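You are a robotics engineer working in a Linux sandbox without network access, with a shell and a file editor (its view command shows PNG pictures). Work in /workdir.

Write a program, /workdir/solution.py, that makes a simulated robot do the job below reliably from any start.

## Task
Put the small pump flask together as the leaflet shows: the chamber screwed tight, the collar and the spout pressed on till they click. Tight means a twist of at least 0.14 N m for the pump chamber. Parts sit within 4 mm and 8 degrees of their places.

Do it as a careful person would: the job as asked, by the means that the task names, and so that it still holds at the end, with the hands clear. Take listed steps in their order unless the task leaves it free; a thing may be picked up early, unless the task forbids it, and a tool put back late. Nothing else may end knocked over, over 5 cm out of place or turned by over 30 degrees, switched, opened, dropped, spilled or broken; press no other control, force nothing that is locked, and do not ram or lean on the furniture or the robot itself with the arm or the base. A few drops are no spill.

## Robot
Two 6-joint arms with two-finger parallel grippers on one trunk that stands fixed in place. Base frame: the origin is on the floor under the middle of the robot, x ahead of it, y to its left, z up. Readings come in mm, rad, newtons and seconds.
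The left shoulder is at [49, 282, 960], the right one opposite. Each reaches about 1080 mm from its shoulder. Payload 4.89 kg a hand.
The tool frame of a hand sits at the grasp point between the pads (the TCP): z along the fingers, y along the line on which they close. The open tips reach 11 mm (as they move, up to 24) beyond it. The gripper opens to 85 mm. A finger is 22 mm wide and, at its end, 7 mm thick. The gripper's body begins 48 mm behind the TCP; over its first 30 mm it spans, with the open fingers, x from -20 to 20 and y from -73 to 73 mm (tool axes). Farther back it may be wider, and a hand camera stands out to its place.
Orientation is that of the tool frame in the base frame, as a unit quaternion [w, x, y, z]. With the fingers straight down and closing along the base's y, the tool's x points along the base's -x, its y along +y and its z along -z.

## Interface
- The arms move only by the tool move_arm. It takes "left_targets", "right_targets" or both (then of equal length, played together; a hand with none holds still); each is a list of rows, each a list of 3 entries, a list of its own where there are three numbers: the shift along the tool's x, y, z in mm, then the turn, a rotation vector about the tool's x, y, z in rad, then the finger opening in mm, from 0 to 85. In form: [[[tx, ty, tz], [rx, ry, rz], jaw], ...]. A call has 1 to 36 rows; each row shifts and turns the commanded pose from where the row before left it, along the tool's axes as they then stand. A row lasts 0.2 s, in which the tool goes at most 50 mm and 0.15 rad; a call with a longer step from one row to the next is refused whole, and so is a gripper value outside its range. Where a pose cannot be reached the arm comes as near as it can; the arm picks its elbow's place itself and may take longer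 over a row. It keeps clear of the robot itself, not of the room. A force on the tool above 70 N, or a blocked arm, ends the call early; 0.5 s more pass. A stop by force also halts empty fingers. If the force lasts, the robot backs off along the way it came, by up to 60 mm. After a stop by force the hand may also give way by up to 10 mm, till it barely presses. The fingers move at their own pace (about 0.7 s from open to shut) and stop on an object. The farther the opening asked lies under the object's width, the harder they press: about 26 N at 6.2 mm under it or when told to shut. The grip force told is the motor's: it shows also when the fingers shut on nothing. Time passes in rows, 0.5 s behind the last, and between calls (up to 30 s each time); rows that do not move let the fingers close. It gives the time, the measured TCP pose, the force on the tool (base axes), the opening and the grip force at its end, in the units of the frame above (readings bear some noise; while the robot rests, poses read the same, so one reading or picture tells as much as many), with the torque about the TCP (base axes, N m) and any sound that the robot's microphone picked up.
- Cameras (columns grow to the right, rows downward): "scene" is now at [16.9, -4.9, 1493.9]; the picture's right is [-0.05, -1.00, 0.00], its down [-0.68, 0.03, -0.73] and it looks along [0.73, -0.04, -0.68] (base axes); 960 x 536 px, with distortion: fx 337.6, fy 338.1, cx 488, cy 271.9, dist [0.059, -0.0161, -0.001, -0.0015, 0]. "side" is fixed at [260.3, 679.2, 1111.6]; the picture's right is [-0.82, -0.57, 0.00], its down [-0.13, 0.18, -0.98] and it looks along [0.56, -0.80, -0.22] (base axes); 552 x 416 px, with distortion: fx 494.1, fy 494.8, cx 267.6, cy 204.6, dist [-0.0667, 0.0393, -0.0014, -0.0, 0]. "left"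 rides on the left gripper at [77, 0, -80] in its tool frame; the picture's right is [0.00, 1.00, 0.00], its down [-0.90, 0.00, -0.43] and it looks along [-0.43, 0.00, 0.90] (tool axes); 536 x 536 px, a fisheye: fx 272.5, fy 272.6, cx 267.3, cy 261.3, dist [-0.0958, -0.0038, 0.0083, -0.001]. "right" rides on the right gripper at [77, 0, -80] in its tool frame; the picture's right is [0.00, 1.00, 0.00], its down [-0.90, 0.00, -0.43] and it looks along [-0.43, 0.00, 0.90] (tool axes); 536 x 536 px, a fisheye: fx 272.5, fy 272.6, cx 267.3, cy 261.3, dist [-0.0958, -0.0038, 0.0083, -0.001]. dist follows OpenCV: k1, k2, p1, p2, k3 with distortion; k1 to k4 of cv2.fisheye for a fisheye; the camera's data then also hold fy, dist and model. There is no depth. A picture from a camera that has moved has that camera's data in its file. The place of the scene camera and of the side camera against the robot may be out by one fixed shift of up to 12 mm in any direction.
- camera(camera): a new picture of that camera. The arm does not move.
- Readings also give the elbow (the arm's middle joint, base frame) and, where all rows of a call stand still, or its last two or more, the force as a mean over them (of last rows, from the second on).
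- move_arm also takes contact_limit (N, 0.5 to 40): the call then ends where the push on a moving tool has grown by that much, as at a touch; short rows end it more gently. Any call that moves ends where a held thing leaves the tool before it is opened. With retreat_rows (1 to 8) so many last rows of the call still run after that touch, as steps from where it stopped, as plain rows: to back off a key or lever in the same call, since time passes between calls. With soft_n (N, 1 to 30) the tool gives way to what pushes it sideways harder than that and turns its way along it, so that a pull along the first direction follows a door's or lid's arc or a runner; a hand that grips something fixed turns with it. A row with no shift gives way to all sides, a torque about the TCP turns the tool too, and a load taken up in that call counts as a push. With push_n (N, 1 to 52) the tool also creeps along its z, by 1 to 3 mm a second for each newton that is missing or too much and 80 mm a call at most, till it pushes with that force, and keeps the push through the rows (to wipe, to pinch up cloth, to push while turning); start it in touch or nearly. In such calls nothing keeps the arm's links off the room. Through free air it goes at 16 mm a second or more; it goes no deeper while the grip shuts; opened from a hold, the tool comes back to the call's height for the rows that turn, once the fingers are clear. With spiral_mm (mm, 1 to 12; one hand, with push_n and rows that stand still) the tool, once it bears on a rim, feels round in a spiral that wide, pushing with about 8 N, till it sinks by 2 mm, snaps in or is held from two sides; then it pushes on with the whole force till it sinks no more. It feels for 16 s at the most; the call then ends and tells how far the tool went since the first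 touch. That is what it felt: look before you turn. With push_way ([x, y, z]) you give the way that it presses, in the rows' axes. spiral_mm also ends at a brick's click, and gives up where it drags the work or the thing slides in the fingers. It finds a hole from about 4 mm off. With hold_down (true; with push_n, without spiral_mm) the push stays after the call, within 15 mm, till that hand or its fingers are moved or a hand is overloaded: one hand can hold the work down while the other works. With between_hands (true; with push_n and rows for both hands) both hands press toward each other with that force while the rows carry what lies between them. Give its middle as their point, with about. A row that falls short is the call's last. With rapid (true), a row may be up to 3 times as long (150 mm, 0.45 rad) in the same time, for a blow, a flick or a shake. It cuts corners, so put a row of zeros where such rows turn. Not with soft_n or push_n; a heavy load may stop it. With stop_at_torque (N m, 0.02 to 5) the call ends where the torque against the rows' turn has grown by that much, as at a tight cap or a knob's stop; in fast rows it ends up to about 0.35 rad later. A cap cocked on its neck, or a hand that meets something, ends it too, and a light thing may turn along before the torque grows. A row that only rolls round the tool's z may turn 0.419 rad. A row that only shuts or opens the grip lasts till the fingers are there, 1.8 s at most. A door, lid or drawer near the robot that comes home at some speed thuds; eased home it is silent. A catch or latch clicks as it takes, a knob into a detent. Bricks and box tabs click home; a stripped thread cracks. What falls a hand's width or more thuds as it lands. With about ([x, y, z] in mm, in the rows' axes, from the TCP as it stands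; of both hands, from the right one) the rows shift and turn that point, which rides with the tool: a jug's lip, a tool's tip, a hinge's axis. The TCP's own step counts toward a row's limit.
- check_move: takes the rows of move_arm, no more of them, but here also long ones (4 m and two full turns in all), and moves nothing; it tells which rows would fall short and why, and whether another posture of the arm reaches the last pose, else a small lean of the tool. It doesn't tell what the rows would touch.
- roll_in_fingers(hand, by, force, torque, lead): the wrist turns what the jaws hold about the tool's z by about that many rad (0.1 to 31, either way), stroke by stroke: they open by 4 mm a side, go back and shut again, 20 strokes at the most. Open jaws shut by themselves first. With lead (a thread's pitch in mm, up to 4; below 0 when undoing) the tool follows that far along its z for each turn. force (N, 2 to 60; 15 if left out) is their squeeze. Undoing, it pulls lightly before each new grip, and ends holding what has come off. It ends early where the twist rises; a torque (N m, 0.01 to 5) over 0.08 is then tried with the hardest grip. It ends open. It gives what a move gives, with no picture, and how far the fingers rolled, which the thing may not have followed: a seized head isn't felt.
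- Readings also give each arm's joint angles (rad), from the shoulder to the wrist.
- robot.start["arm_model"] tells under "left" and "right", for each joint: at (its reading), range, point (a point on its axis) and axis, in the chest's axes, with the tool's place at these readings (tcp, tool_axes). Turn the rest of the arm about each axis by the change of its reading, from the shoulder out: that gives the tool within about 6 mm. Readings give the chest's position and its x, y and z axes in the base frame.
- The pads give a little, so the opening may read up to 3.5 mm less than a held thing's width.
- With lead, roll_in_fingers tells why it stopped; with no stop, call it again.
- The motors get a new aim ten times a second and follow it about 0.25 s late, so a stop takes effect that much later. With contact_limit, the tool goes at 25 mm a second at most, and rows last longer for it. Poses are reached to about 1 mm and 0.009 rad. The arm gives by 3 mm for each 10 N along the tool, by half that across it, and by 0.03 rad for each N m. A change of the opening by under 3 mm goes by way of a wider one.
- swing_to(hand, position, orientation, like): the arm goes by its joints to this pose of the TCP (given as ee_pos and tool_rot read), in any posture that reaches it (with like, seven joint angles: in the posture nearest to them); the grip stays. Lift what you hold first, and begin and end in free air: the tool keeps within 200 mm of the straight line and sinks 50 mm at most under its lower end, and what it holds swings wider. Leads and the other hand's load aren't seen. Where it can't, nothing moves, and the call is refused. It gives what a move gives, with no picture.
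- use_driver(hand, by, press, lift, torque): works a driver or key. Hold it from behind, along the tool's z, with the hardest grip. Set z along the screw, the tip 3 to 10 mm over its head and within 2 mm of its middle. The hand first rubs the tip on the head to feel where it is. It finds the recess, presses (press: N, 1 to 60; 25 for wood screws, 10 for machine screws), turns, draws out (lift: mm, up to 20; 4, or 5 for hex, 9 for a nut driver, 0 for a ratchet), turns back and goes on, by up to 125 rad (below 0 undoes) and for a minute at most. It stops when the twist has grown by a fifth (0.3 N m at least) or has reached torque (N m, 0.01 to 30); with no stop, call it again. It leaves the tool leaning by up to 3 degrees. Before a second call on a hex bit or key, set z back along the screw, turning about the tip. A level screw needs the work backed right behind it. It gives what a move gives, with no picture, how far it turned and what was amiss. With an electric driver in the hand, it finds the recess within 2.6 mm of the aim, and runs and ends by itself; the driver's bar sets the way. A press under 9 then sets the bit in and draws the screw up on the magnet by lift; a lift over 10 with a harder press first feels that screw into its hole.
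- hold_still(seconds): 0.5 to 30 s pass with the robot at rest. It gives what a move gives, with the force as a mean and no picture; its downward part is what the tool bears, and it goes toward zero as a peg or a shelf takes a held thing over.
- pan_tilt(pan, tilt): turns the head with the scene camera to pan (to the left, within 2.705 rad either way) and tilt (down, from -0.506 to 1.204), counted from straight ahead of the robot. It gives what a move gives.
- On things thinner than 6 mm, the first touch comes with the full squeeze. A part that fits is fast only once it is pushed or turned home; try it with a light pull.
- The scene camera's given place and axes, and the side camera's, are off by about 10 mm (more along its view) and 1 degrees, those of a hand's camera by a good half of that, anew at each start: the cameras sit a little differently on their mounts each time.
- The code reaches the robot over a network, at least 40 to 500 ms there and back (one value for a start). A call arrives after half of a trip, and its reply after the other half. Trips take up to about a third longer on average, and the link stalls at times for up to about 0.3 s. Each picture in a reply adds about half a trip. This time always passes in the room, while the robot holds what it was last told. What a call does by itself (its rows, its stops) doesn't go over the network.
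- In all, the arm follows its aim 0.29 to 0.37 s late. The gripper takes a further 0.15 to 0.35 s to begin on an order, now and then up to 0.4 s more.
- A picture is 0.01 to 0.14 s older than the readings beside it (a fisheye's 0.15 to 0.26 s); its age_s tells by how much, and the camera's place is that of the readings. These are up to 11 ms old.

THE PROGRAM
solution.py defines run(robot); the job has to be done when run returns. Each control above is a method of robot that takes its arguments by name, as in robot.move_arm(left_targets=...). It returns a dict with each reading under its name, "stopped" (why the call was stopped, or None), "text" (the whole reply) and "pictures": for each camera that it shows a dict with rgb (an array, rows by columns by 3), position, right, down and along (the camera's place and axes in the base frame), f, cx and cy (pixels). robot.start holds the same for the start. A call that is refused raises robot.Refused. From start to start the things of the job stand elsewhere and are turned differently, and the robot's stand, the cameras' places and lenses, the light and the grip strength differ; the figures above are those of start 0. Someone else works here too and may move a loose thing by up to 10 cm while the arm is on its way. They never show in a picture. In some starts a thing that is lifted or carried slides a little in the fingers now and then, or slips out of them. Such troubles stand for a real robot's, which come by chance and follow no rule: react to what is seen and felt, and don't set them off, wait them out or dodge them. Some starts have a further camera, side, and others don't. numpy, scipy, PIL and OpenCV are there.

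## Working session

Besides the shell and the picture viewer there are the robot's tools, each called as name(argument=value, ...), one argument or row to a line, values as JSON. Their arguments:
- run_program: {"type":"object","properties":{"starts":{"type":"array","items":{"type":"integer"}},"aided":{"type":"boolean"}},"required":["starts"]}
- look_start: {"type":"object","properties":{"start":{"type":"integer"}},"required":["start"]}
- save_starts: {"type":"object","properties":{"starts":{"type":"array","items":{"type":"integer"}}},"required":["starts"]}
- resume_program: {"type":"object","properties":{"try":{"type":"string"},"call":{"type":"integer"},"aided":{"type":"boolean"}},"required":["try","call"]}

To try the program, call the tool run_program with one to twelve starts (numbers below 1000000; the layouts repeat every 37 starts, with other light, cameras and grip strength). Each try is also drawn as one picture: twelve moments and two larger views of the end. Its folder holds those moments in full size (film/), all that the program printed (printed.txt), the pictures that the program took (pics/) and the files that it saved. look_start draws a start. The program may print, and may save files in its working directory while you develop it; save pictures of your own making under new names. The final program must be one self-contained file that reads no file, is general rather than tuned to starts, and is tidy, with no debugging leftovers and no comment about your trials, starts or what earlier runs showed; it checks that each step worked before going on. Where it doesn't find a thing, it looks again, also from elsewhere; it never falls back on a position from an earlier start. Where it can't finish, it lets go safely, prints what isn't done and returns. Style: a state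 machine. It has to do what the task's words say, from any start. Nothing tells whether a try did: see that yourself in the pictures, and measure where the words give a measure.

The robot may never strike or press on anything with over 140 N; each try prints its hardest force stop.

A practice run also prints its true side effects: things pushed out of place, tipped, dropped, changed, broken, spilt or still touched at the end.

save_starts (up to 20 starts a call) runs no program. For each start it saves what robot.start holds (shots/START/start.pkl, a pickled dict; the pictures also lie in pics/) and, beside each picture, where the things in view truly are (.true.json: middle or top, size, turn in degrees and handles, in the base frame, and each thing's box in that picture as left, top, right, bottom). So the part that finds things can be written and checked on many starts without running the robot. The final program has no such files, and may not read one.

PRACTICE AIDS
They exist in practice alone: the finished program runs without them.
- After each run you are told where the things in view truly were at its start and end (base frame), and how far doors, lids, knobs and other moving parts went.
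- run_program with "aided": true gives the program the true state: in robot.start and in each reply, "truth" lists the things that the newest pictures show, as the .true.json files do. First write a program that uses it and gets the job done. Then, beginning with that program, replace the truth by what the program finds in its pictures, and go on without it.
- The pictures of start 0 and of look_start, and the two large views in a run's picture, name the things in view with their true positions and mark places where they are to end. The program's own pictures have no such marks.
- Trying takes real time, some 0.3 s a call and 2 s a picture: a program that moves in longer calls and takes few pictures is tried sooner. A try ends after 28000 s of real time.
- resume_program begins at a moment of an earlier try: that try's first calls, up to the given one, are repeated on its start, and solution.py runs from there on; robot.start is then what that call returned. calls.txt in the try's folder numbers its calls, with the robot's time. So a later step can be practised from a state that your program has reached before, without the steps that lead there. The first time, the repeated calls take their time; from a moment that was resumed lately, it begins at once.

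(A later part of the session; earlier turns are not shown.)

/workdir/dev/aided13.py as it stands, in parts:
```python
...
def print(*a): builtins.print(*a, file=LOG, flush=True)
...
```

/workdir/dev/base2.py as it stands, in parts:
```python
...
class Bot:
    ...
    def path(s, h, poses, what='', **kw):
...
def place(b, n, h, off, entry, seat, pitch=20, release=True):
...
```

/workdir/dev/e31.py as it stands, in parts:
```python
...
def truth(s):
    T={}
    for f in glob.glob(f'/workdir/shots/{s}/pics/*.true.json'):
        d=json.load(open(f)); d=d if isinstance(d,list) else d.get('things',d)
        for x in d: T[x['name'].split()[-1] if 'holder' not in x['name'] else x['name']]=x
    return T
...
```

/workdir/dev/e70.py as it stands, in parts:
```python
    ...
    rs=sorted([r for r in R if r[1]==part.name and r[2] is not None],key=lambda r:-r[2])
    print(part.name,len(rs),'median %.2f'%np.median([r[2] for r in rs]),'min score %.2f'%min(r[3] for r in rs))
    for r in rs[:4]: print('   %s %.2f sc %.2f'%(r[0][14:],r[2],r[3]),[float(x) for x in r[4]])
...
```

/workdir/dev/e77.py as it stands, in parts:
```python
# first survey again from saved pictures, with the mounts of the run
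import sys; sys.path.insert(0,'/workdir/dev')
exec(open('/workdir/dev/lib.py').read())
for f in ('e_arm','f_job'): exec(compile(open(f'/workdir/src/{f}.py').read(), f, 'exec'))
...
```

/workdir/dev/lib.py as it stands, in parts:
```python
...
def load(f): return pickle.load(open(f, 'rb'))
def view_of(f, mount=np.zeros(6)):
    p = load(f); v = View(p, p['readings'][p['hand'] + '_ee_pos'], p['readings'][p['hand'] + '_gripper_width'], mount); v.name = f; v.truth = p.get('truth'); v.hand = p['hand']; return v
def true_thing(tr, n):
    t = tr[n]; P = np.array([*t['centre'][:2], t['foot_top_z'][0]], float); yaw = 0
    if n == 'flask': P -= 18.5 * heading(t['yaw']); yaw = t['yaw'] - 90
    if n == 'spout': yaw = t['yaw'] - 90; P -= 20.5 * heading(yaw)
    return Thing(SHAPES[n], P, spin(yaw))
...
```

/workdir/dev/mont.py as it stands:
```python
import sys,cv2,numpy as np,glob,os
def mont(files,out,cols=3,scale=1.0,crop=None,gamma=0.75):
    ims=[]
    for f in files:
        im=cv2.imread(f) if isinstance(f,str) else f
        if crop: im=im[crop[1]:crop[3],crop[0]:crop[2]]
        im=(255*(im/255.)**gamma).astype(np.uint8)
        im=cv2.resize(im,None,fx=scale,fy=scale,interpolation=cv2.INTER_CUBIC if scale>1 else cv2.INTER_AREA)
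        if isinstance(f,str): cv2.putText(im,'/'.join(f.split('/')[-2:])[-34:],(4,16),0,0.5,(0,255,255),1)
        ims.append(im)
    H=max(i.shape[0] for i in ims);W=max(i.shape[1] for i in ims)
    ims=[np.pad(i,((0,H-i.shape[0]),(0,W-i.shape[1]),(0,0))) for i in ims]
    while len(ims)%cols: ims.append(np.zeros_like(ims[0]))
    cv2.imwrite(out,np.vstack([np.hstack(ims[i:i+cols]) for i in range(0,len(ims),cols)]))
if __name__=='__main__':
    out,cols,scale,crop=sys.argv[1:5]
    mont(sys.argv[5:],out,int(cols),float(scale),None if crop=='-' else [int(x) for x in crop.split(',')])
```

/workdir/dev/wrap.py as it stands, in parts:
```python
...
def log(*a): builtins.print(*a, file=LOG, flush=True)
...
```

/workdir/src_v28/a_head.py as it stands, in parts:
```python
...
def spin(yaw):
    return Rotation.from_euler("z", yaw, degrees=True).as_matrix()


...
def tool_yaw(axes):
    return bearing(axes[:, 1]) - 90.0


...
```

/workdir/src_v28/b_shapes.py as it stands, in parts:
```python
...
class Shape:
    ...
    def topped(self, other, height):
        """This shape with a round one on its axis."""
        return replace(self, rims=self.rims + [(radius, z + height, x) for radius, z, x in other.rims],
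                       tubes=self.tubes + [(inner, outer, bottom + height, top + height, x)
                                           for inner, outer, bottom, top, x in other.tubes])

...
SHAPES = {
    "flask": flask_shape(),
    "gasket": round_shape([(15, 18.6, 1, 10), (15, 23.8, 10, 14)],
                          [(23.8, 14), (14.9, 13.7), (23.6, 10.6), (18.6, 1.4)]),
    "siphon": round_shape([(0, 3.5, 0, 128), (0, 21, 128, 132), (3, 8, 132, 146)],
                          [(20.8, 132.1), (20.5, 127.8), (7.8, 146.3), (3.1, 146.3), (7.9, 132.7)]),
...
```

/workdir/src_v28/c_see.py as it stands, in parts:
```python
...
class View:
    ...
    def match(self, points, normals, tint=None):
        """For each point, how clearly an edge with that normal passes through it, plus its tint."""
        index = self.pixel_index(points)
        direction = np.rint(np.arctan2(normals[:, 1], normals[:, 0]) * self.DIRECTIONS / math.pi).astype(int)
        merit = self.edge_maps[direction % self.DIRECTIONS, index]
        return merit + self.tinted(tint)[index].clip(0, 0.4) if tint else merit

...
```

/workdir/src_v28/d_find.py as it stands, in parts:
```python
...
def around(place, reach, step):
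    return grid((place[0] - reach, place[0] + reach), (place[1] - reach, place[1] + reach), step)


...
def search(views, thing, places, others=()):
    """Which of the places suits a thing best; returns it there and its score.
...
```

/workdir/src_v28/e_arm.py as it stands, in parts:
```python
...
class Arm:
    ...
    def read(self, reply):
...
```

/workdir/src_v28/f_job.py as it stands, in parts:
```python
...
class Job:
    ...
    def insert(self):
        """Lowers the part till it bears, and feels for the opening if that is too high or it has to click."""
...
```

```bash
cd /workdir; export OMP_NUM_THREADS=1; cat > dev/ins.py <<'E'
import glob,re,sys,collections
D=collections.defaultdict(list)
for f in sorted(sum([glob.glob(f'runs/{a}*/log.txt') for a in sys.argv[1:]],[])):
    for l in open(f):
        if l.startswith('=='):
            st=l.split()[1:3]
            if st[0]=='insert': D[st[1]].append([])
        m=re.match(r'  #.*, ([\d.]+)\] y',l)
        if m and st[0]=='insert': D[st[1]][-1].append('%.0f'%(float(m[1])%100)+('s' if 'snap' in l else '')+('p' if 'pop' in l else ''))
for n,v in D.items(): print(n,' '.join('>'.join(x) for x in v))
E
python dev/ins.py 027 028; cat > dev/e78.py <<'E'
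import sys; sys.path.insert(0,'/workdir/dev')
exec(open('/workdir/dev/lib.py').read())
n=sys.argv[1]
for st in ('descend','grasp','check'):
  V=[]
  for f in sorted(glob.glob(f'/workdir/runs/02[278]_*/*_{n}_{st}.pkl')):
    p=load(f); v=view_of(f,p['mount']); t=true_thing(v.truth,n)
    if v.truth[n]['tilt']<2 and math.dist(t.place[:2],v.tcp[:2])<15: V.append((v,t))
  for sh in eval(sys.argv[2]):
    E=[]
    for v,t in V:
        t=replace(t,shape=sh); fl=replace(true_thing(v.truth,'flask'),shape=SHAPES['flask'].topped(SHAPES['chamber'],143))
        r,s=search([v],t,around(t.heart,6,1),[fl] if st=='check' else []); E.append([*((r.place-t.place)@spin(tool_yaw(v.tool_axes)))[:2],s])
    print(st,len(E),np.mean(E,0),np.std(E,0),np.abs(E).max(0)[:2],'min score %.2f'%np.min(E,0)[2])
E
python dev/e78.py spring "[SHAPES['spring']]+[round_shape([(11.8,11.8,2,34)],[(r,a),(11.8,b)]) for r,a,b in ((10.8,34,2.8),(10.8,34,1.8),(10.8,33.5,1.5),(11.5,33.5,1.5),(11.8,33,1.5))]"
```

```text
gasket 22>21>16 21>16 20>20>16 20>17 22>22>15 19>16 15 16 16 16 19>17>15 16 15 20>16 20>20>16 21>16 20>16 16 15 20>16 20>16 16 19>16>16 18>18>15
siphon 40>40>32 36>31 29 28 37>36>30 29 35>30 31 35>31 29 31 29 29 29 29 38>37>30 29 36>31 31 29 38>37>30 37>36>29 38>37>30 37>37>29
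chamber 42>37 38 37 38 38 38 37 38 50>50>42 40 43>43>37 38 43>38 44>44>40 38 42>37 37 38 43>43>38 37 38 38 37 37
valve 42 41 43 50 51 51>51>42 41 42 41 42 51>50>43 51>50>43 49>50>41 42 42 41 43 50>45>43 42 42 49>44 41 42 50>48>42 42
spring 61>56>51 52 52 66>65>62 65>65>52 61>61>51 52 52 60>60>50 52 52 52 52 60>60>51 62>62>52 51 51 52 52 51 52 62>57>52 52 53 51 51
bellows 90>89>56 89>89>56 89>84>55 88>88>66 67>67>66 89>89>69 67>66>64 69>69>67 69>69>66 90>90>69 67>67>66 68>68>65 68>68>66 74>74>55 56 55 55 72>70>55 56 56 56 55 56 55 55 55 56 56 90>90>55 89>89>77 89>89>77 56 56 56 56
plunger 75 75 76 82 74 81 75 75 75 75 76 76 76 76 75 76 75 74 76 76 75 77 76
collar 58s 58s 59s 58s 56s 57s 58s 59s 72>59s 72>58s 59s 59s 58s 76>68>59 61s 58s 59s 57s 58s 59s 71>58s 58s 59s
spout 21>12s 20>13s 20>10s 22>13s 18>9s 19>11s 20>11s 20>12s 19>11s 11s 21>10s 20>11s 19>10s 11s 12s 11s 10>9s 20>12s 22>12s 21>12s 20>11s 13s 12>11s 12s
descend 41 [-0.27 -0.01  0.39] [0.74 0.54 0.05] [2.13 1.27] min score 0.29
descend 41 [0.16 0.08 0.38] [0.63 0.58 0.05] [1.87 1.32] min score 0.29
descend 41 [0.13 0.08 0.38] [0.58 0.55 0.05] [1.43 1.32] min score 0.28
descend 41 [0.46 0.09 0.38] [0.57 0.56 0.05] [1.79 1.21] min score 0.30
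descend 41 [0.64 0.07 0.38] [0.8  0.54 0.04] [2.67 1.49] min score 0.30
descend 41 [0.47 0.15 0.37] [0.83 0.5  0.04] [2.15 1.19] min score 0.31
grasp 38 [-0.6   0.19  0.33] [0.78 0.59 0.04] [2.41 2.02] min score 0.23
grasp 38 [0.05 0.21 0.32] [0.81 0.53 0.04] [1.67 1.38] min score 0.21
grasp 38 [0.54 0.29 0.32] [0.71 0.53 0.04] [2.17 1.62] min score 0.24
grasp 38 [1.07 0.18 0.32] [0.86 0.63 0.05] [2.57 1.57] min score 0.25
grasp 38 [0.98 0.1  0.3 ] [1.21 0.64 0.05] [4.2  1.43] min score 0.20
grasp 38 [0.38 0.15 0.31] [1.94 0.65 0.04] [5.11 1.41] min score 0.23
check 36 [0.27 0.26 0.37] [1.1  0.46 0.04] [1.71 1.33] min score 0.27
check 36 [0.46 0.3  0.35] [1.07 0.48 0.04] [2.48 1.35] min score 0.23
check 36 [0.46 0.32 0.36] [0.99 0.49 0.05] [2.6  1.36] min score 0.24
check 36 [0.45 0.3  0.34] [1.14 0.45 0.04] [3.12 1.32] min score 0.22
check 36 [0.98 0.31 0.37] [1.22 0.5  0.04] [2.94 1.38] min score 0.27
check 36 [1.32 0.32 0.38] [1.13 0.47 0.05] [3.32 1.4 ] min score 0.30
```

```bash
cd /workdir; awk '/== examine collar/,0' runs/028_start121/log.txt | grep -v "^  #\|mounts\|seek spout\|seek flask" | cut -c1-120 | sed -n 1,62p; ls runs/028_start121/*examine.pkl | sed -n 7,9p
```

```text
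== examine collar @273
     seek collar 0.07 [ 823.6 -110.5  740. ] y0 
     seek collar 0.12 [ 884.  -129.3  769. ] y165 axis [-1.   0.3  0. ]
     seek collar 0.08 [ 826.8 -113.5  762.1] y-180 axis [ 0.  0. -1.]
   -> flask err [0.3 0.1 0. ] y0 TRUE [-76.0, -455.0, 11.0] tilt 180 cpu 2
NOTE collar: it does not lie where it was looked for
== recover collar @287
== inspect collar @288
== check collar @290
     seek collar 0.23 [844.5   8.8 932. ] y168 
     seek collar 0.23 [844.5   8.8 932. ] y168 
NOTE collar: it is not on the flask
   -> flask err [0.7 0.2 0. ] y0 TRUE [-919.8 -464.1 -740. ] 180 flask yaw -102.0 cpu 0
== survey collar @291
     seek collar 0.08 [837.7 -75.6 740. ] y-0 
     seek collar 0.21 [805.2 -47.8 769. ] y177 axis [-1.   0.1  0. ]
     seek collar 0.08 [884.2 -53.4 762.1] y-180 axis [ 0.  0. -1.]
   -> flask err [-0.  -0.3  0. ] y0 spout err [-0.8  1.1  0. ] y-0 cpu 14
== examine collar @308
     seek collar 0.09 [837.6 -76.  740. ] y-0 
     seek collar 0.20 [808.4 -33.8 769. ] y-179 axis [-1. -0.  0.]
     seek collar 0.08 [818.6 -58.2 762.1] y180 axis [ 0. -0. -1.]
   -> flask err [-0.  -0.3  0. ] y0 TRUE [-76.0, -455.0, 11.0] tilt 180 cpu 2
NOTE collar: it does not lie where it was looked for
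== recover collar @321
== inspect collar @322
== check collar @324
     seek collar 0.23 [844.4   8.1 932. ] y168 
     seek collar 0.23 [844.1   9.  933. ] y168 
NOTE collar: it is not on the flask
   -> flask err [ 0.8 -0.1  0. ] y0 TRUE [-919.8 -464.1 -740. ] 180 flask yaw -102.0 cpu 0
== survey collar @325
     seek collar 0.08 [896.2 -46.3 740. ] y0 
     seek collar 0.15 [811.9 -67.5 769. ] y47 axis [0.7 0.7 0. ]
     seek collar 0.11 [900.7 -54.2 762.1] y-180 axis [ 0.  0. -1.]
   -> flask err [ 0.2 -0.2  0. ] y0 spout err [-0.6  0.5  0. ] y0 cpu 13
== examine collar @342
     seek collar 0.10 [833.4 -74.8 740. ] y-0 
     seek collar 0.31 [813.7 -33.1 769. ] y-172 axis [-1.  -0.1  0. ]
     seek collar 0.09 [843.  -77.3 762.1] y180 axis [ 0. -0. -1.]
   -> flask err [ 0.2 -0.2  0. ] y0 collar err [889.7 421.9 769. ] tilt 180 TRUE [-76.0, -455.0, 11.0] tilt 180 cpu 2
== approach collar @354
   -> flask err [ 0.2 -0.2  0. ] y0 collar err [889.7 421.9 769. ] tilt 180 cpu 0
NOTE collar: neither hand reaches it
== recover collar @354
== examine collar @355
     seek collar 0.10 [837.7 -77.7 740. ] y-0 
     seek collar 0.24 [810.6 -34.5 769. ] y-173 axis [-1.  -0.1  0. ]
     seek collar 0.09 [841.  -82.8 762.1] y180 axis [ 0. -0. -1.]
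   -> flask err [ 0.2 -0.2  0. ] y0 collar err [886.6 420.5 769. ] tilt 180 TRUE [-76.0, -455.0, 11.0] tilt 180 cpu 2
== approach collar @367
   -> flask err [ 0.2 -0.2  0. ] y0 collar err [886.6 420.5 769. ] tilt 180 cpu 0
NOTE collar: neither hand reaches it
== recover collar @367
== examine collar @368
     seek collar 0.17 [894.4 -33.3 740. ] y0 
     seek collar 0.58 [891. -17. 769.] y-52 axis [ 0.6 -0.8  0. ]
     seek collar 0.21 [895.4 -32.9 762.1] y-180 axis [ 0.  0. -1.]
   -> flask err [ 0.2 -0.2  0. ] y0 TRUE [-76.0, -455.0, 11.0] tilt 180 cpu 2
NOTE collar: it lies farther off
== recover collar @380
== examine collar @381
runs/028_start121/086_collar_examine.pkl
runs/028_start121/087_collar_examine.pkl
runs/028_start121/088_collar_examine.pkl
```

```bash
cd /workdir && wc -l src/* && cat src/a_head.py src/b_shapes.py
```

```text
  142 src/a_head.py
  249 src/b_shapes.py
  149 src/c_see.py
  262 src/d_find.py
  239 src/e_arm.py
  502 src/f_job.py
 1543 total
"""Puts the small pump flask together, part by part, in the order of its leaflet.

The things are found by matching their outlines in the pictures of the hand cameras, which
are first calibrated on the things themselves. Lengths are in mm and angles in degrees.
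"""
import math
import re
from dataclasses import dataclass, field, replace
from functools import cached_property, lru_cache

import cv2
import numpy as np
from scipy.optimize import least_squares
from scipy.spatial.transform import Rotation

UP = np.array([0.0, 0.0, 1.0])
HALO = np.array([(math.cos(angle), math.sin(angle), 0) for angle in np.radians(range(0, 360, 24))])

# The room: this job's end of the table, and the leaflet that leans back behind it.
TABLE_X, TABLE_Y, TABLE_Z = (640.0, 1010.0), (-290.0, 358.0), 740.0
LEAFLET_X, LEAFLET_Y, LEAFLET_SLOPE = 945.0, -130.0, 0.5

# The arms: where the left one starts, the lengths in its wrist, and how far its two long links reach.
SHOULDER = np.array([60.0, 420.0, 960.0])
WRIST_ASIDE, WRIST_LINK, WRIST_TO_TCP, FULL_STRETCH = 134.0, 100.0, 242.0, 814.0

# The hands. A mount is the shift and turn by which a camera sits otherwise than stated.
CAMERA_ON_TOOL = np.array([77.0, 0.0, -80.0])
CAMERA_AXES = np.array([[0.0, -0.9023, -0.4311], [1.0, 0.0, 0.0], [0.0, -0.4311, 0.9023]])
MOUNT_SPREAD = np.array([6.0, 6.0, 6.0, 0.5, 0.5, 0.5])
WIDE_OPEN = 85.0
PAD_WIDTH = 22.0
HEADROOM = 35.0

# Poses of the left hand (x, y, least z, yaw, pitch); the right hand's are their mirror images.
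PARKING = (600, 330, 1060, 0, 10)
LOOKOUTS = (((740, 235, 1050, 0, 0), (810, 170, 960, 60, 5), (800, 145, 960, -20, 20), (810, 105, 960, -90, 5)),
            ((760, 60, 1020, -20, 0), (850, 230, 990, -70, 10), (730, 170, 960, 30, 0), (780, 260, 960, -40, 10)))

# The things in the order of the search, plainest first, with the least score that counts as a find.
LEAST_SCORE = {"flask": 0.2, "plunger": 0.42, "gasket": 0.36, "valve": 0.25, "bellows": 0.28, "chamber": 0.23,
               "collar": 0.25, "siphon": 0.22, "spout": 0.2, "spring": 0.18}
PLAIN_PARTS = ("plunger", "gasket", "valve", "bellows", "chamber", "collar")
HOLDER_LIFT = {"siphon": 14.0, "valve": 7.0}
WOOD_TINT = (1, 0, -1)
PEG_RADIUS = 43.5

# Pushes that seat a part: the force in N, and whether the hand feels round for the opening.
LIGHT_PUSHES = ((4, False), (6, True))
FIRM_PUSHES = ((14, True), (14, False))
THREAD_PITCH = 3.0
MOST_TURNING = 1500
AIMED_TWIST, LEAST_TWIST = 0.26, 0.19   # N m; tight is 0.14


@dataclass(frozen=True)
class Part:
    """A step of the leaflet. Entry, bears and seat are heights of the part's foot over the flask's."""
    name: str
    width: float    # between the fingers
    bite: float     # height of the finger tips over its foot
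    entry: float    # where it begins to need its true place
    bears: float    # where the hand feels it come to bear
    seat: float     # where it sits in the end
    fastening: str = ""
    doubt: float = 3.0   # how far it may slide in the fingers unseen


PARTS = (Part("gasket", 48, 8.5, 154, 146.5, 144),
         Part("siphon", 16, 136, 42, 30, 30, doubt=6),
         Part("chamber", 58, 29, 162, 150.4, 143, "screw"),
         Part("valve", 14, 12, 176, 167, 167, doubt=5.5),
         Part("spring", 24, 23, 186, 166.3, 166, doubt=6.5),
         Part("bellows", 49, 28, 201, 167.5, 166),
         Part("plunger", 40, 12, 206, 202.3, 202),
         Part("collar", 58, 8, 226, 192, 192, "click"),
         Part("spout", 21, 9, 152, 140, 140, "click"))

# For shifting a part or picking it up after a fall: the point to pinch, the line between the
# fingers, and the turns from upright in which it can come to lie.
ON_SIDE, ON_HEAD = (0, 90, 0), (0, 180, 0)
HANDLING = {"gasket": ((0, 0, -4), (0, 44, 0), [ON_HEAD]),
            "siphon": ((0, 0, 145), (0, 16, 0), [(0, 82, 0)]),
            "chamber": ((0, 0, 37), (0, 58, 0), [ON_SIDE, ON_HEAD]),
            "valve": ((0, 0, 13.5), (0, 14, 0), [ON_SIDE, ON_HEAD]),
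            "spring": ((0, 0, 31), (0, 24, 0), [ON_SIDE]),
            "bellows": ((0, 0, 36), (0, 49, 0), [ON_SIDE]),
            "plunger": ((0, 0, 20), (0, 44, 0), [(0, 104, 0), ON_HEAD]),
            "collar": ((0, 0, 16), (0, 58, 0), [ON_SIDE, ON_HEAD]),
            "spout": ((20, 0, 15), (61, 0, 0), [(90, 0, 0), (-90, 0, 0), (180, 0, 0)])}
REVERSIBLE = ("spring", "bellows")
TOPPLING_TURN = {"gasket": 105, "plunger": 118}


class Setback(Exception):
    """A step did not go as it should."""


class Slip(Setback):
    """The part has left the fingers."""


def spin(yaw):
    return Rotation.from_euler("z", yaw, degrees=True).as_matrix()


def heading(yaw):
    return spin(yaw)[:, 0]


def bearing(vector):
    return math.degrees(math.atan2(vector[1], vector[0]))


def wrap(angle):
    return (angle + 180.0) % 360.0 - 180.0


def turned(vector):
    """The rotation matrix of a rotation vector in degrees."""
    return cv2.Rodrigues(np.radians(np.asarray(vector, float)))[0]


def tool_axes(yaw, pitch):
    """Fingers down and tipped toward the yaw by the pitch, with the camera on the near side."""
    return spin(yaw) @ turned((0, -pitch, 0)) @ np.diag([-1.0, 1.0, -1.0])


def tool_yaw(axes):
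    return bearing(axes[:, 1]) - 90.0


def swung(place, axes, axis, angle):
    """A pose after a turn about the upright line through the axis point."""
    return axis + spin(angle) @ (place - axis), spin(angle) @ axes


def tip_reach(opening):
    """How far the finger tips stand out beyond the TCP at this opening."""
    return 11.0 + 0.93 * (math.sqrt(57.15 ** 2 - (opening / 2 - 4.9) ** 2) - 43.0)


# --------------------------------------------------------------------------------------
# Shapes, each about the middle of its foot

@dataclass
class Shape:
    tubes: list = field(default_factory=list)   # inner radius, outer radius, bottom, top, x
    rims: list = field(default_factory=list)    # radius, height, x: circles that show as edges
    boxes: list = field(default_factory=list)   # two opposite corners
    rods: list = field(default_factory=list)    # two ends and a radius
    tint: tuple = None                          # weights of red, green and blue that bring it out

    @property
    def height(self):
        return max(tube[3] for tube in self.tubes)

    @property
    def radius(self):
        return max(tube[1] for tube in self.tubes)

    @property
    def core(self):
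        """The part of the shape that looks the same however it is turned."""
        return Shape(*([ring for ring in rings if ring[-1] == 0] for rings in (self.tubes, self.rims)))

    @property
    def is_round(self):
        return not (self.boxes or self.rods)

    def topped(self, other, height):
        """This shape with a round one on its axis."""
        return replace(self, rims=self.rims + [(radius, z + height, x) for radius, z, x in other.rims],
                       tubes=self.tubes + [(inner, outer, bottom + height, top + height, x)
                                           for inner, outer, bottom, top, x in other.tubes])

    def hides(self, points, eye):
        """Which of the points this shape covers, seen from the eye (all in its own axes)."""
        ray = eye - points + 1e-9
        hidden = np.zeros(len(points), bool)
        for inner, outer, bottom, top, x in self.tubes:
            start, flat = points[:, :2] - (x, 0), ray[:, :2]
            ends = (np.array([[bottom + 0.6], [top - 0.6]]) - points[:, 2]) / ray[:, 2]
            first, last = np.clip(ends.min(0), 0, 1), np.clip(ends.max(0), 0, 1)
            closest = np.clip(-(start * flat).sum(1) / (flat * flat).sum(1), first, last)
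            near, *far = (np.linalg.norm(start + t[:, None] * flat, axis=1) for t in (closest, first, last))
            hidden |= (last > first) & (near < outer - 0.6) & (np.maximum(*far) > inner + 0.6 * (inner > 0))
        for low, high in self.boxes:
            one, other = (np.add(low, 0.6) - points) / ray, (np.add(high, -0.6) - points) / ray
            hidden |= np.minimum(one, other).max(1).clip(0) < np.maximum(one, other).min(1).clip(None, 1)
        return hidden

    def outline(self, eye, spacing):
        """Points on the edges that the eye sees, and the edges' directions there."""
        points, along, lines = [], [], []
        for radius, height, x in self.rims:
            count = max(12, int(2 * math.pi * radius / spacing))
            angle = np.arange(count) * 2 * math.pi / count
            cos, sin, zero = np.cos(angle), np.sin(angle), np.zeros(count)
            points.append(np.stack([x + radius * cos, radius * sin, zero + height], 1))
            along.append(np.stack([-sin, cos, zero], 1))
        for _, outer, bottom, top, x in self.tubes:
            distance = math.hypot(eye[0] - x, eye[1])
            for side in (-1, 1) if distance > 1.5 * outer and top - bottom > 6 else ():
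                angle = math.atan2(eye[1], eye[0] - x) + side * math.acos(outer / distance)
                at = (x + outer * math.cos(angle), outer * math.sin(angle))
                lines.append(((*at, bottom), (*at, top)))
        for (x0, y0, z0), (x1, y1, z1) in self.boxes:
            lines += [((x, y, z), (x + 9, y, z)) for x in (x0 + 3, x1 - 9) for y in (y0, y1) for z in (z0, z1)]
            lines += [((x1, y0, z), (x1, y1, z)) for z in (z0, z1)] + [((x1, y, z0), (x1, y, z1)) for y in (y0, y1)]
        for start, end, radius in self.rods:
            across = np.cross(end - start, eye - start)
            lines += [(start + side * across, end + side * across) for side in
                      np.array([-radius, radius]) / np.linalg.norm(across)]
        for start, end in lines:
            step = np.subtract(end, start)
            length = np.linalg.norm(step)
            share = (np.arange(math.ceil(length / spacing)) + 0.5) / math.ceil(length / spacing)
            points.append(start + share[:, None] * step)
            along.append(np.tile(step / length, (len(share), 1)))
        points, along = np.vstack(points), np.vstack(along)
        ray = eye - points
        crosswise = np.linalg.norm(np.cross(ray, along), axis=1) / np.linalg.norm(ray, axis=1)
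        keep = ~self.hides(points, eye) & (crosswise > 0.35)
        return points[keep], along[keep]


def round_shape(tubes, rims, tint=None):
    return Shape([(*tube, 0) for tube in tubes], [(*rim, 0) for rim in rims], tint=tint)


def flask_shape():
    """The flask with its peg toward x and its handle 115 degrees further round."""
    shape = round_shape([(0, 55.2, 0, 121), (0, 55.8, 121, 134), (0, 52, 134, 140), (19, 24.5, 140, 154)],
                        [(55.9, 1.9), (54.6, 16.7), (54.7, 120.2), (52, 139.9), (24.7, 154), (18.8, 153.5)])
    shape.tubes.append((0, 4.5, 140, 151, PEG_RADIUS))
    shape.rims += [(3.5, 151.7, PEG_RADIUS), (4.5, 141, PEG_RADIUS)]
    bends = [radius * heading(115) + height * UP for radius, height in ((56, 126), (88, 123), (88, 43), (56, 30))]
    shape.rods = [(start, end, 6.5) for start, end in zip(bends, bends[1:])]
    return shape


SHAPES = {
    "flask": flask_shape(),
    "gasket": round_shape([(15, 18.6, 1, 10), (15, 23.8, 10, 14)],
                          [(23.8, 14), (14.9, 13.7), (23.6, 10.6), (18.6, 1.4)]),
    "siphon": round_shape([(0, 3.5, 0, 128), (0, 21, 128, 132), (3, 8, 132, 146)],
                          [(20.8, 132.1), (20.5, 127.8), (7.8, 146.3), (3.1, 146.3), (7.9, 132.7)]),
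    "chamber": round_shape([(25.5, 29, 0, 49), (8.5, 26, 20, 23)],
                           [(28.9, 49), (25.3, 48.7), (29.1, 1.2), (8.5, 22.7)]),
    "valve": round_shape([(0, 2.4, 0, 9.5), (0, 6.8, 9.5, 19)], [(6.7, 18.6), (6.5, 9.2)], tint=(-2, 5, -3)),
    "spring": round_shape([(11.8, 11.8, 2, 34)], [(10.8, 35), (11.8, 2.8)]),
    "bellows": round_shape([(14, 22.2, 36, 40), (14, 24, 3, 36)], [(22, 40.2), (13.9, 40), (24.5, 3)]),
    "plunger": round_shape([(0, 23.8, 4, 7.5), (0, 20, 7.5, 22)],
                           [(17.8, 24.2), (23.7, 7.4), (23.8, 4), (19.8, 7)], tint=(1.5, -3, 1.5)),
    "collar": round_shape([(20.6, 29, 18, 22), (26, 29, 0, 18)], [(28.8, 22.1), (20.3, 21.5), (29, 0.7)]),
    "spout": Shape([(0, 10.5, 1, 21, 0), (0, 6.3, 1, 13, 44)], [(10, 22, 0), (10.5, 1.5, 0), (6.3, 1.5, 44)],
                   [((4, -9, 13), (50.7, 9, 21.2))]),
    "siphon holder": round_shape([(0, 48, 0, 14), (0, 11, 14, 60)], []),
    "valve holder": round_shape([(0, 27, 0, 16)], []),
}

# For parts with much the same outline either way up: the seams and inner rims that tell their ends apart.
END_MARKS = {"chamber": round_shape([], [(29, height) for height in range(16, 21)]),
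             "collar": round_shape([], [(20.3, 21.5), (25.6, 0.3)])}


@dataclass
class Thing:
    """A shape at a place; its axes are the columns of a matrix."""
    shape: Shape
    place: np.ndarray
    axes: np.ndarray = field(default_factory=lambda: np.eye(3))

    def own(self, points):
        return (points - self.place) @ self.axes

    def hides(self, points, eye):
        return self.shape.hides(self.own(points), self.own(eye))

    def outline(self, eye, spacing):
        points, along = self.shape.outline(self.own(eye), spacing)
        return self.place + points @ self.axes.T, along @ self.axes.T

    def moved(self, shift, turn=(0, 0, 0), pivot=None):
        pivot, rotation = self.place if pivot is None else pivot, turned(turn)
        return Thing(self.shape, pivot + shift + rotation @ (self.place - pivot), rotation @ self.axes)

    def carried(self, place, axes):
        """The same thing, where its own place and axes were given in a frame with these."""
        return Thing(self.shape, place + axes @ self.place, axes @ self.axes)

    @property
    def yaw(self):
        return bearing(self.axes[:, 0])

    @property
    def is_upright(self):
        return self.axes[2, 2] > 0.95

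    @property
    def spins(self):
        """Whether it looks the same however it is turned on the table."""
        return self.shape.is_round and abs(self.axes[2, 2]) > 0.95

    @property
    def heart(self):
        """The middle of its widest part."""
        _, _, bottom, top, _ = max(self.shape.tubes, key=lambda tube: tube[1])
        return self.place + (bottom + top) / 2 * self.axes[:, 2]

    @property
    def end_for_end(self):
        return self.moved(0, 180 * self.axes[:, 0], self.place + self.shape.height / 2 * self.axes[:, 2])

    def lying(self, spot):
        """The same thing, moved to rest on the table with its heart over a spot."""
        lean = math.hypot(*self.axes[2, :2])
        ends = [(radius, z, x) for _, radius, *heights, x in self.shape.tubes for z in heights] + self.shape.rims
        lowest = 0.0 if self.is_upright else min(self.axes[2] @ (x, 0, z) - lean * radius for radius, z, x in ends)
        return self.moved((*(spot - self.heart)[:2], TABLE_Z - lowest - self.place[2]))

    def differs(self, other, distance=5, angle=10):
        """Whether the two are farther apart than this; a round thing may turn about its axis."""
        alike = (self.axes * other.axes).sum(0)[2 if self.shape.is_round else 0:]
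        return np.linalg.norm(self.heart - other.heart) > distance or alike.min() < math.cos(math.radians(angle))

    def seen_from(self, place, axes):
        """The same thing in the frame of a tool that has this pose."""
        return self.carried(-place @ axes, axes.T)

    def tool_for(self, goal):
        """For a thing in a tool's frame: the tool's pose that brings it to the goal."""
        axes = goal.axes @ self.axes.T
        return goal.place - axes @ self.place, axes

    @cached_property
    def footprint(self):
        """Upright cylinders that hold the thing, as rows of x, y, radius and top."""
        lean = math.sqrt(max(0.0, 1 - self.axes[2, 2] ** 2))
        strands = [((x, 0, bottom), (x, 0, top), radius, lean * radius)
                   for _, radius, bottom, top, x in self.shape.tubes]
        strands += [((x0 + y, 0, z), (x1 - y, 0, z), y, lean * y) for (x0, _, _), (x1, y, z) in self.shape.boxes]
        strands += [(start, end, radius, radius) for start, end, radius in self.shape.rods]
        rows = []
        for *ends, radius, rise in strands:
            start, end = self.place + np.array(ends) @ self.axes.T
            count = 2 + int(math.dist(start[:2], end[:2]) / 8)
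            rows += [(x, y, radius, z + rise) for x, y, z in np.linspace(start, end, count)]
        return np.array(rows)

    @property
    def top(self):
        return self.footprint[:, 3].max()


def gripper_boxes(opening):
    """The gripper's body, links and fingers as boxes in the tool's axes."""
    inside, tip = opening / 2, tip_reach(opening)
    boxes = [((-21, -max(55, inside + 31), -78), (21, max(55, inside + 31), -46))]
    for x, width, front in ((11.5, 8.5, tip + 0.5), (11.5, 15, tip - 16), (16, 32, tip - 36)):
        boxes += [((-x, inside, -48), (x, inside + width, front)),
                  ((-x, -inside - width, -48), (x, -inside, front))]
    return boxes


@lru_cache
def hand_points(opening):
    """Points all over the gripper, its camera and the wrist, in the tool's axes."""
    knuckle = 63.5 + 10 * opening / WIDE_OPEN
    boxes = [*gripper_boxes(opening), ((-14, -knuckle, -98), (14, knuckle, -46)), ((20, -25, -105), (100, 25, -62))]
    wrist = [(37 + depth / 10) * HALO - depth * UP for depth in range(80, 340, 20)]
    return np.vstack([*(lattice(low, high, 5) for low, high in boxes), *wrist])


def lattice(low, high, count):
    return np.stack(np.meshgrid(*np.linspace(low, high, count).T), -1).reshape(-1, 3)


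def gaps(points, thing):
    """How far each point stays from a thing when it comes straight down to where it is."""
    x, y, radius, top = thing.footprint.T
    return np.maximum(np.hypot(points[:, :1] - x, points[:, 1:2] - y) - radius, points[:, 2:] - top).min(1)


def crowding(points, things):
    """A cost that grows as the points come within 15 mm of the things or, less so, of the leaflet."""
    behind = points[points[:, 1] > LEAFLET_Y]
    leaflet = np.min(LEAFLET_X + LEAFLET_SLOPE * (behind[:, 2] - TABLE_Z) - behind[:, 0], initial=99)
    nearest = [gaps(points[points[:, 2] < thing.top + 15], thing).min(initial=15) for thing in things]
    return 3 * max(15 - leaflet, 0) + sum((15 - gap) ** 2 + 40 * max(4 - gap, 0) for gap in nearest)
```

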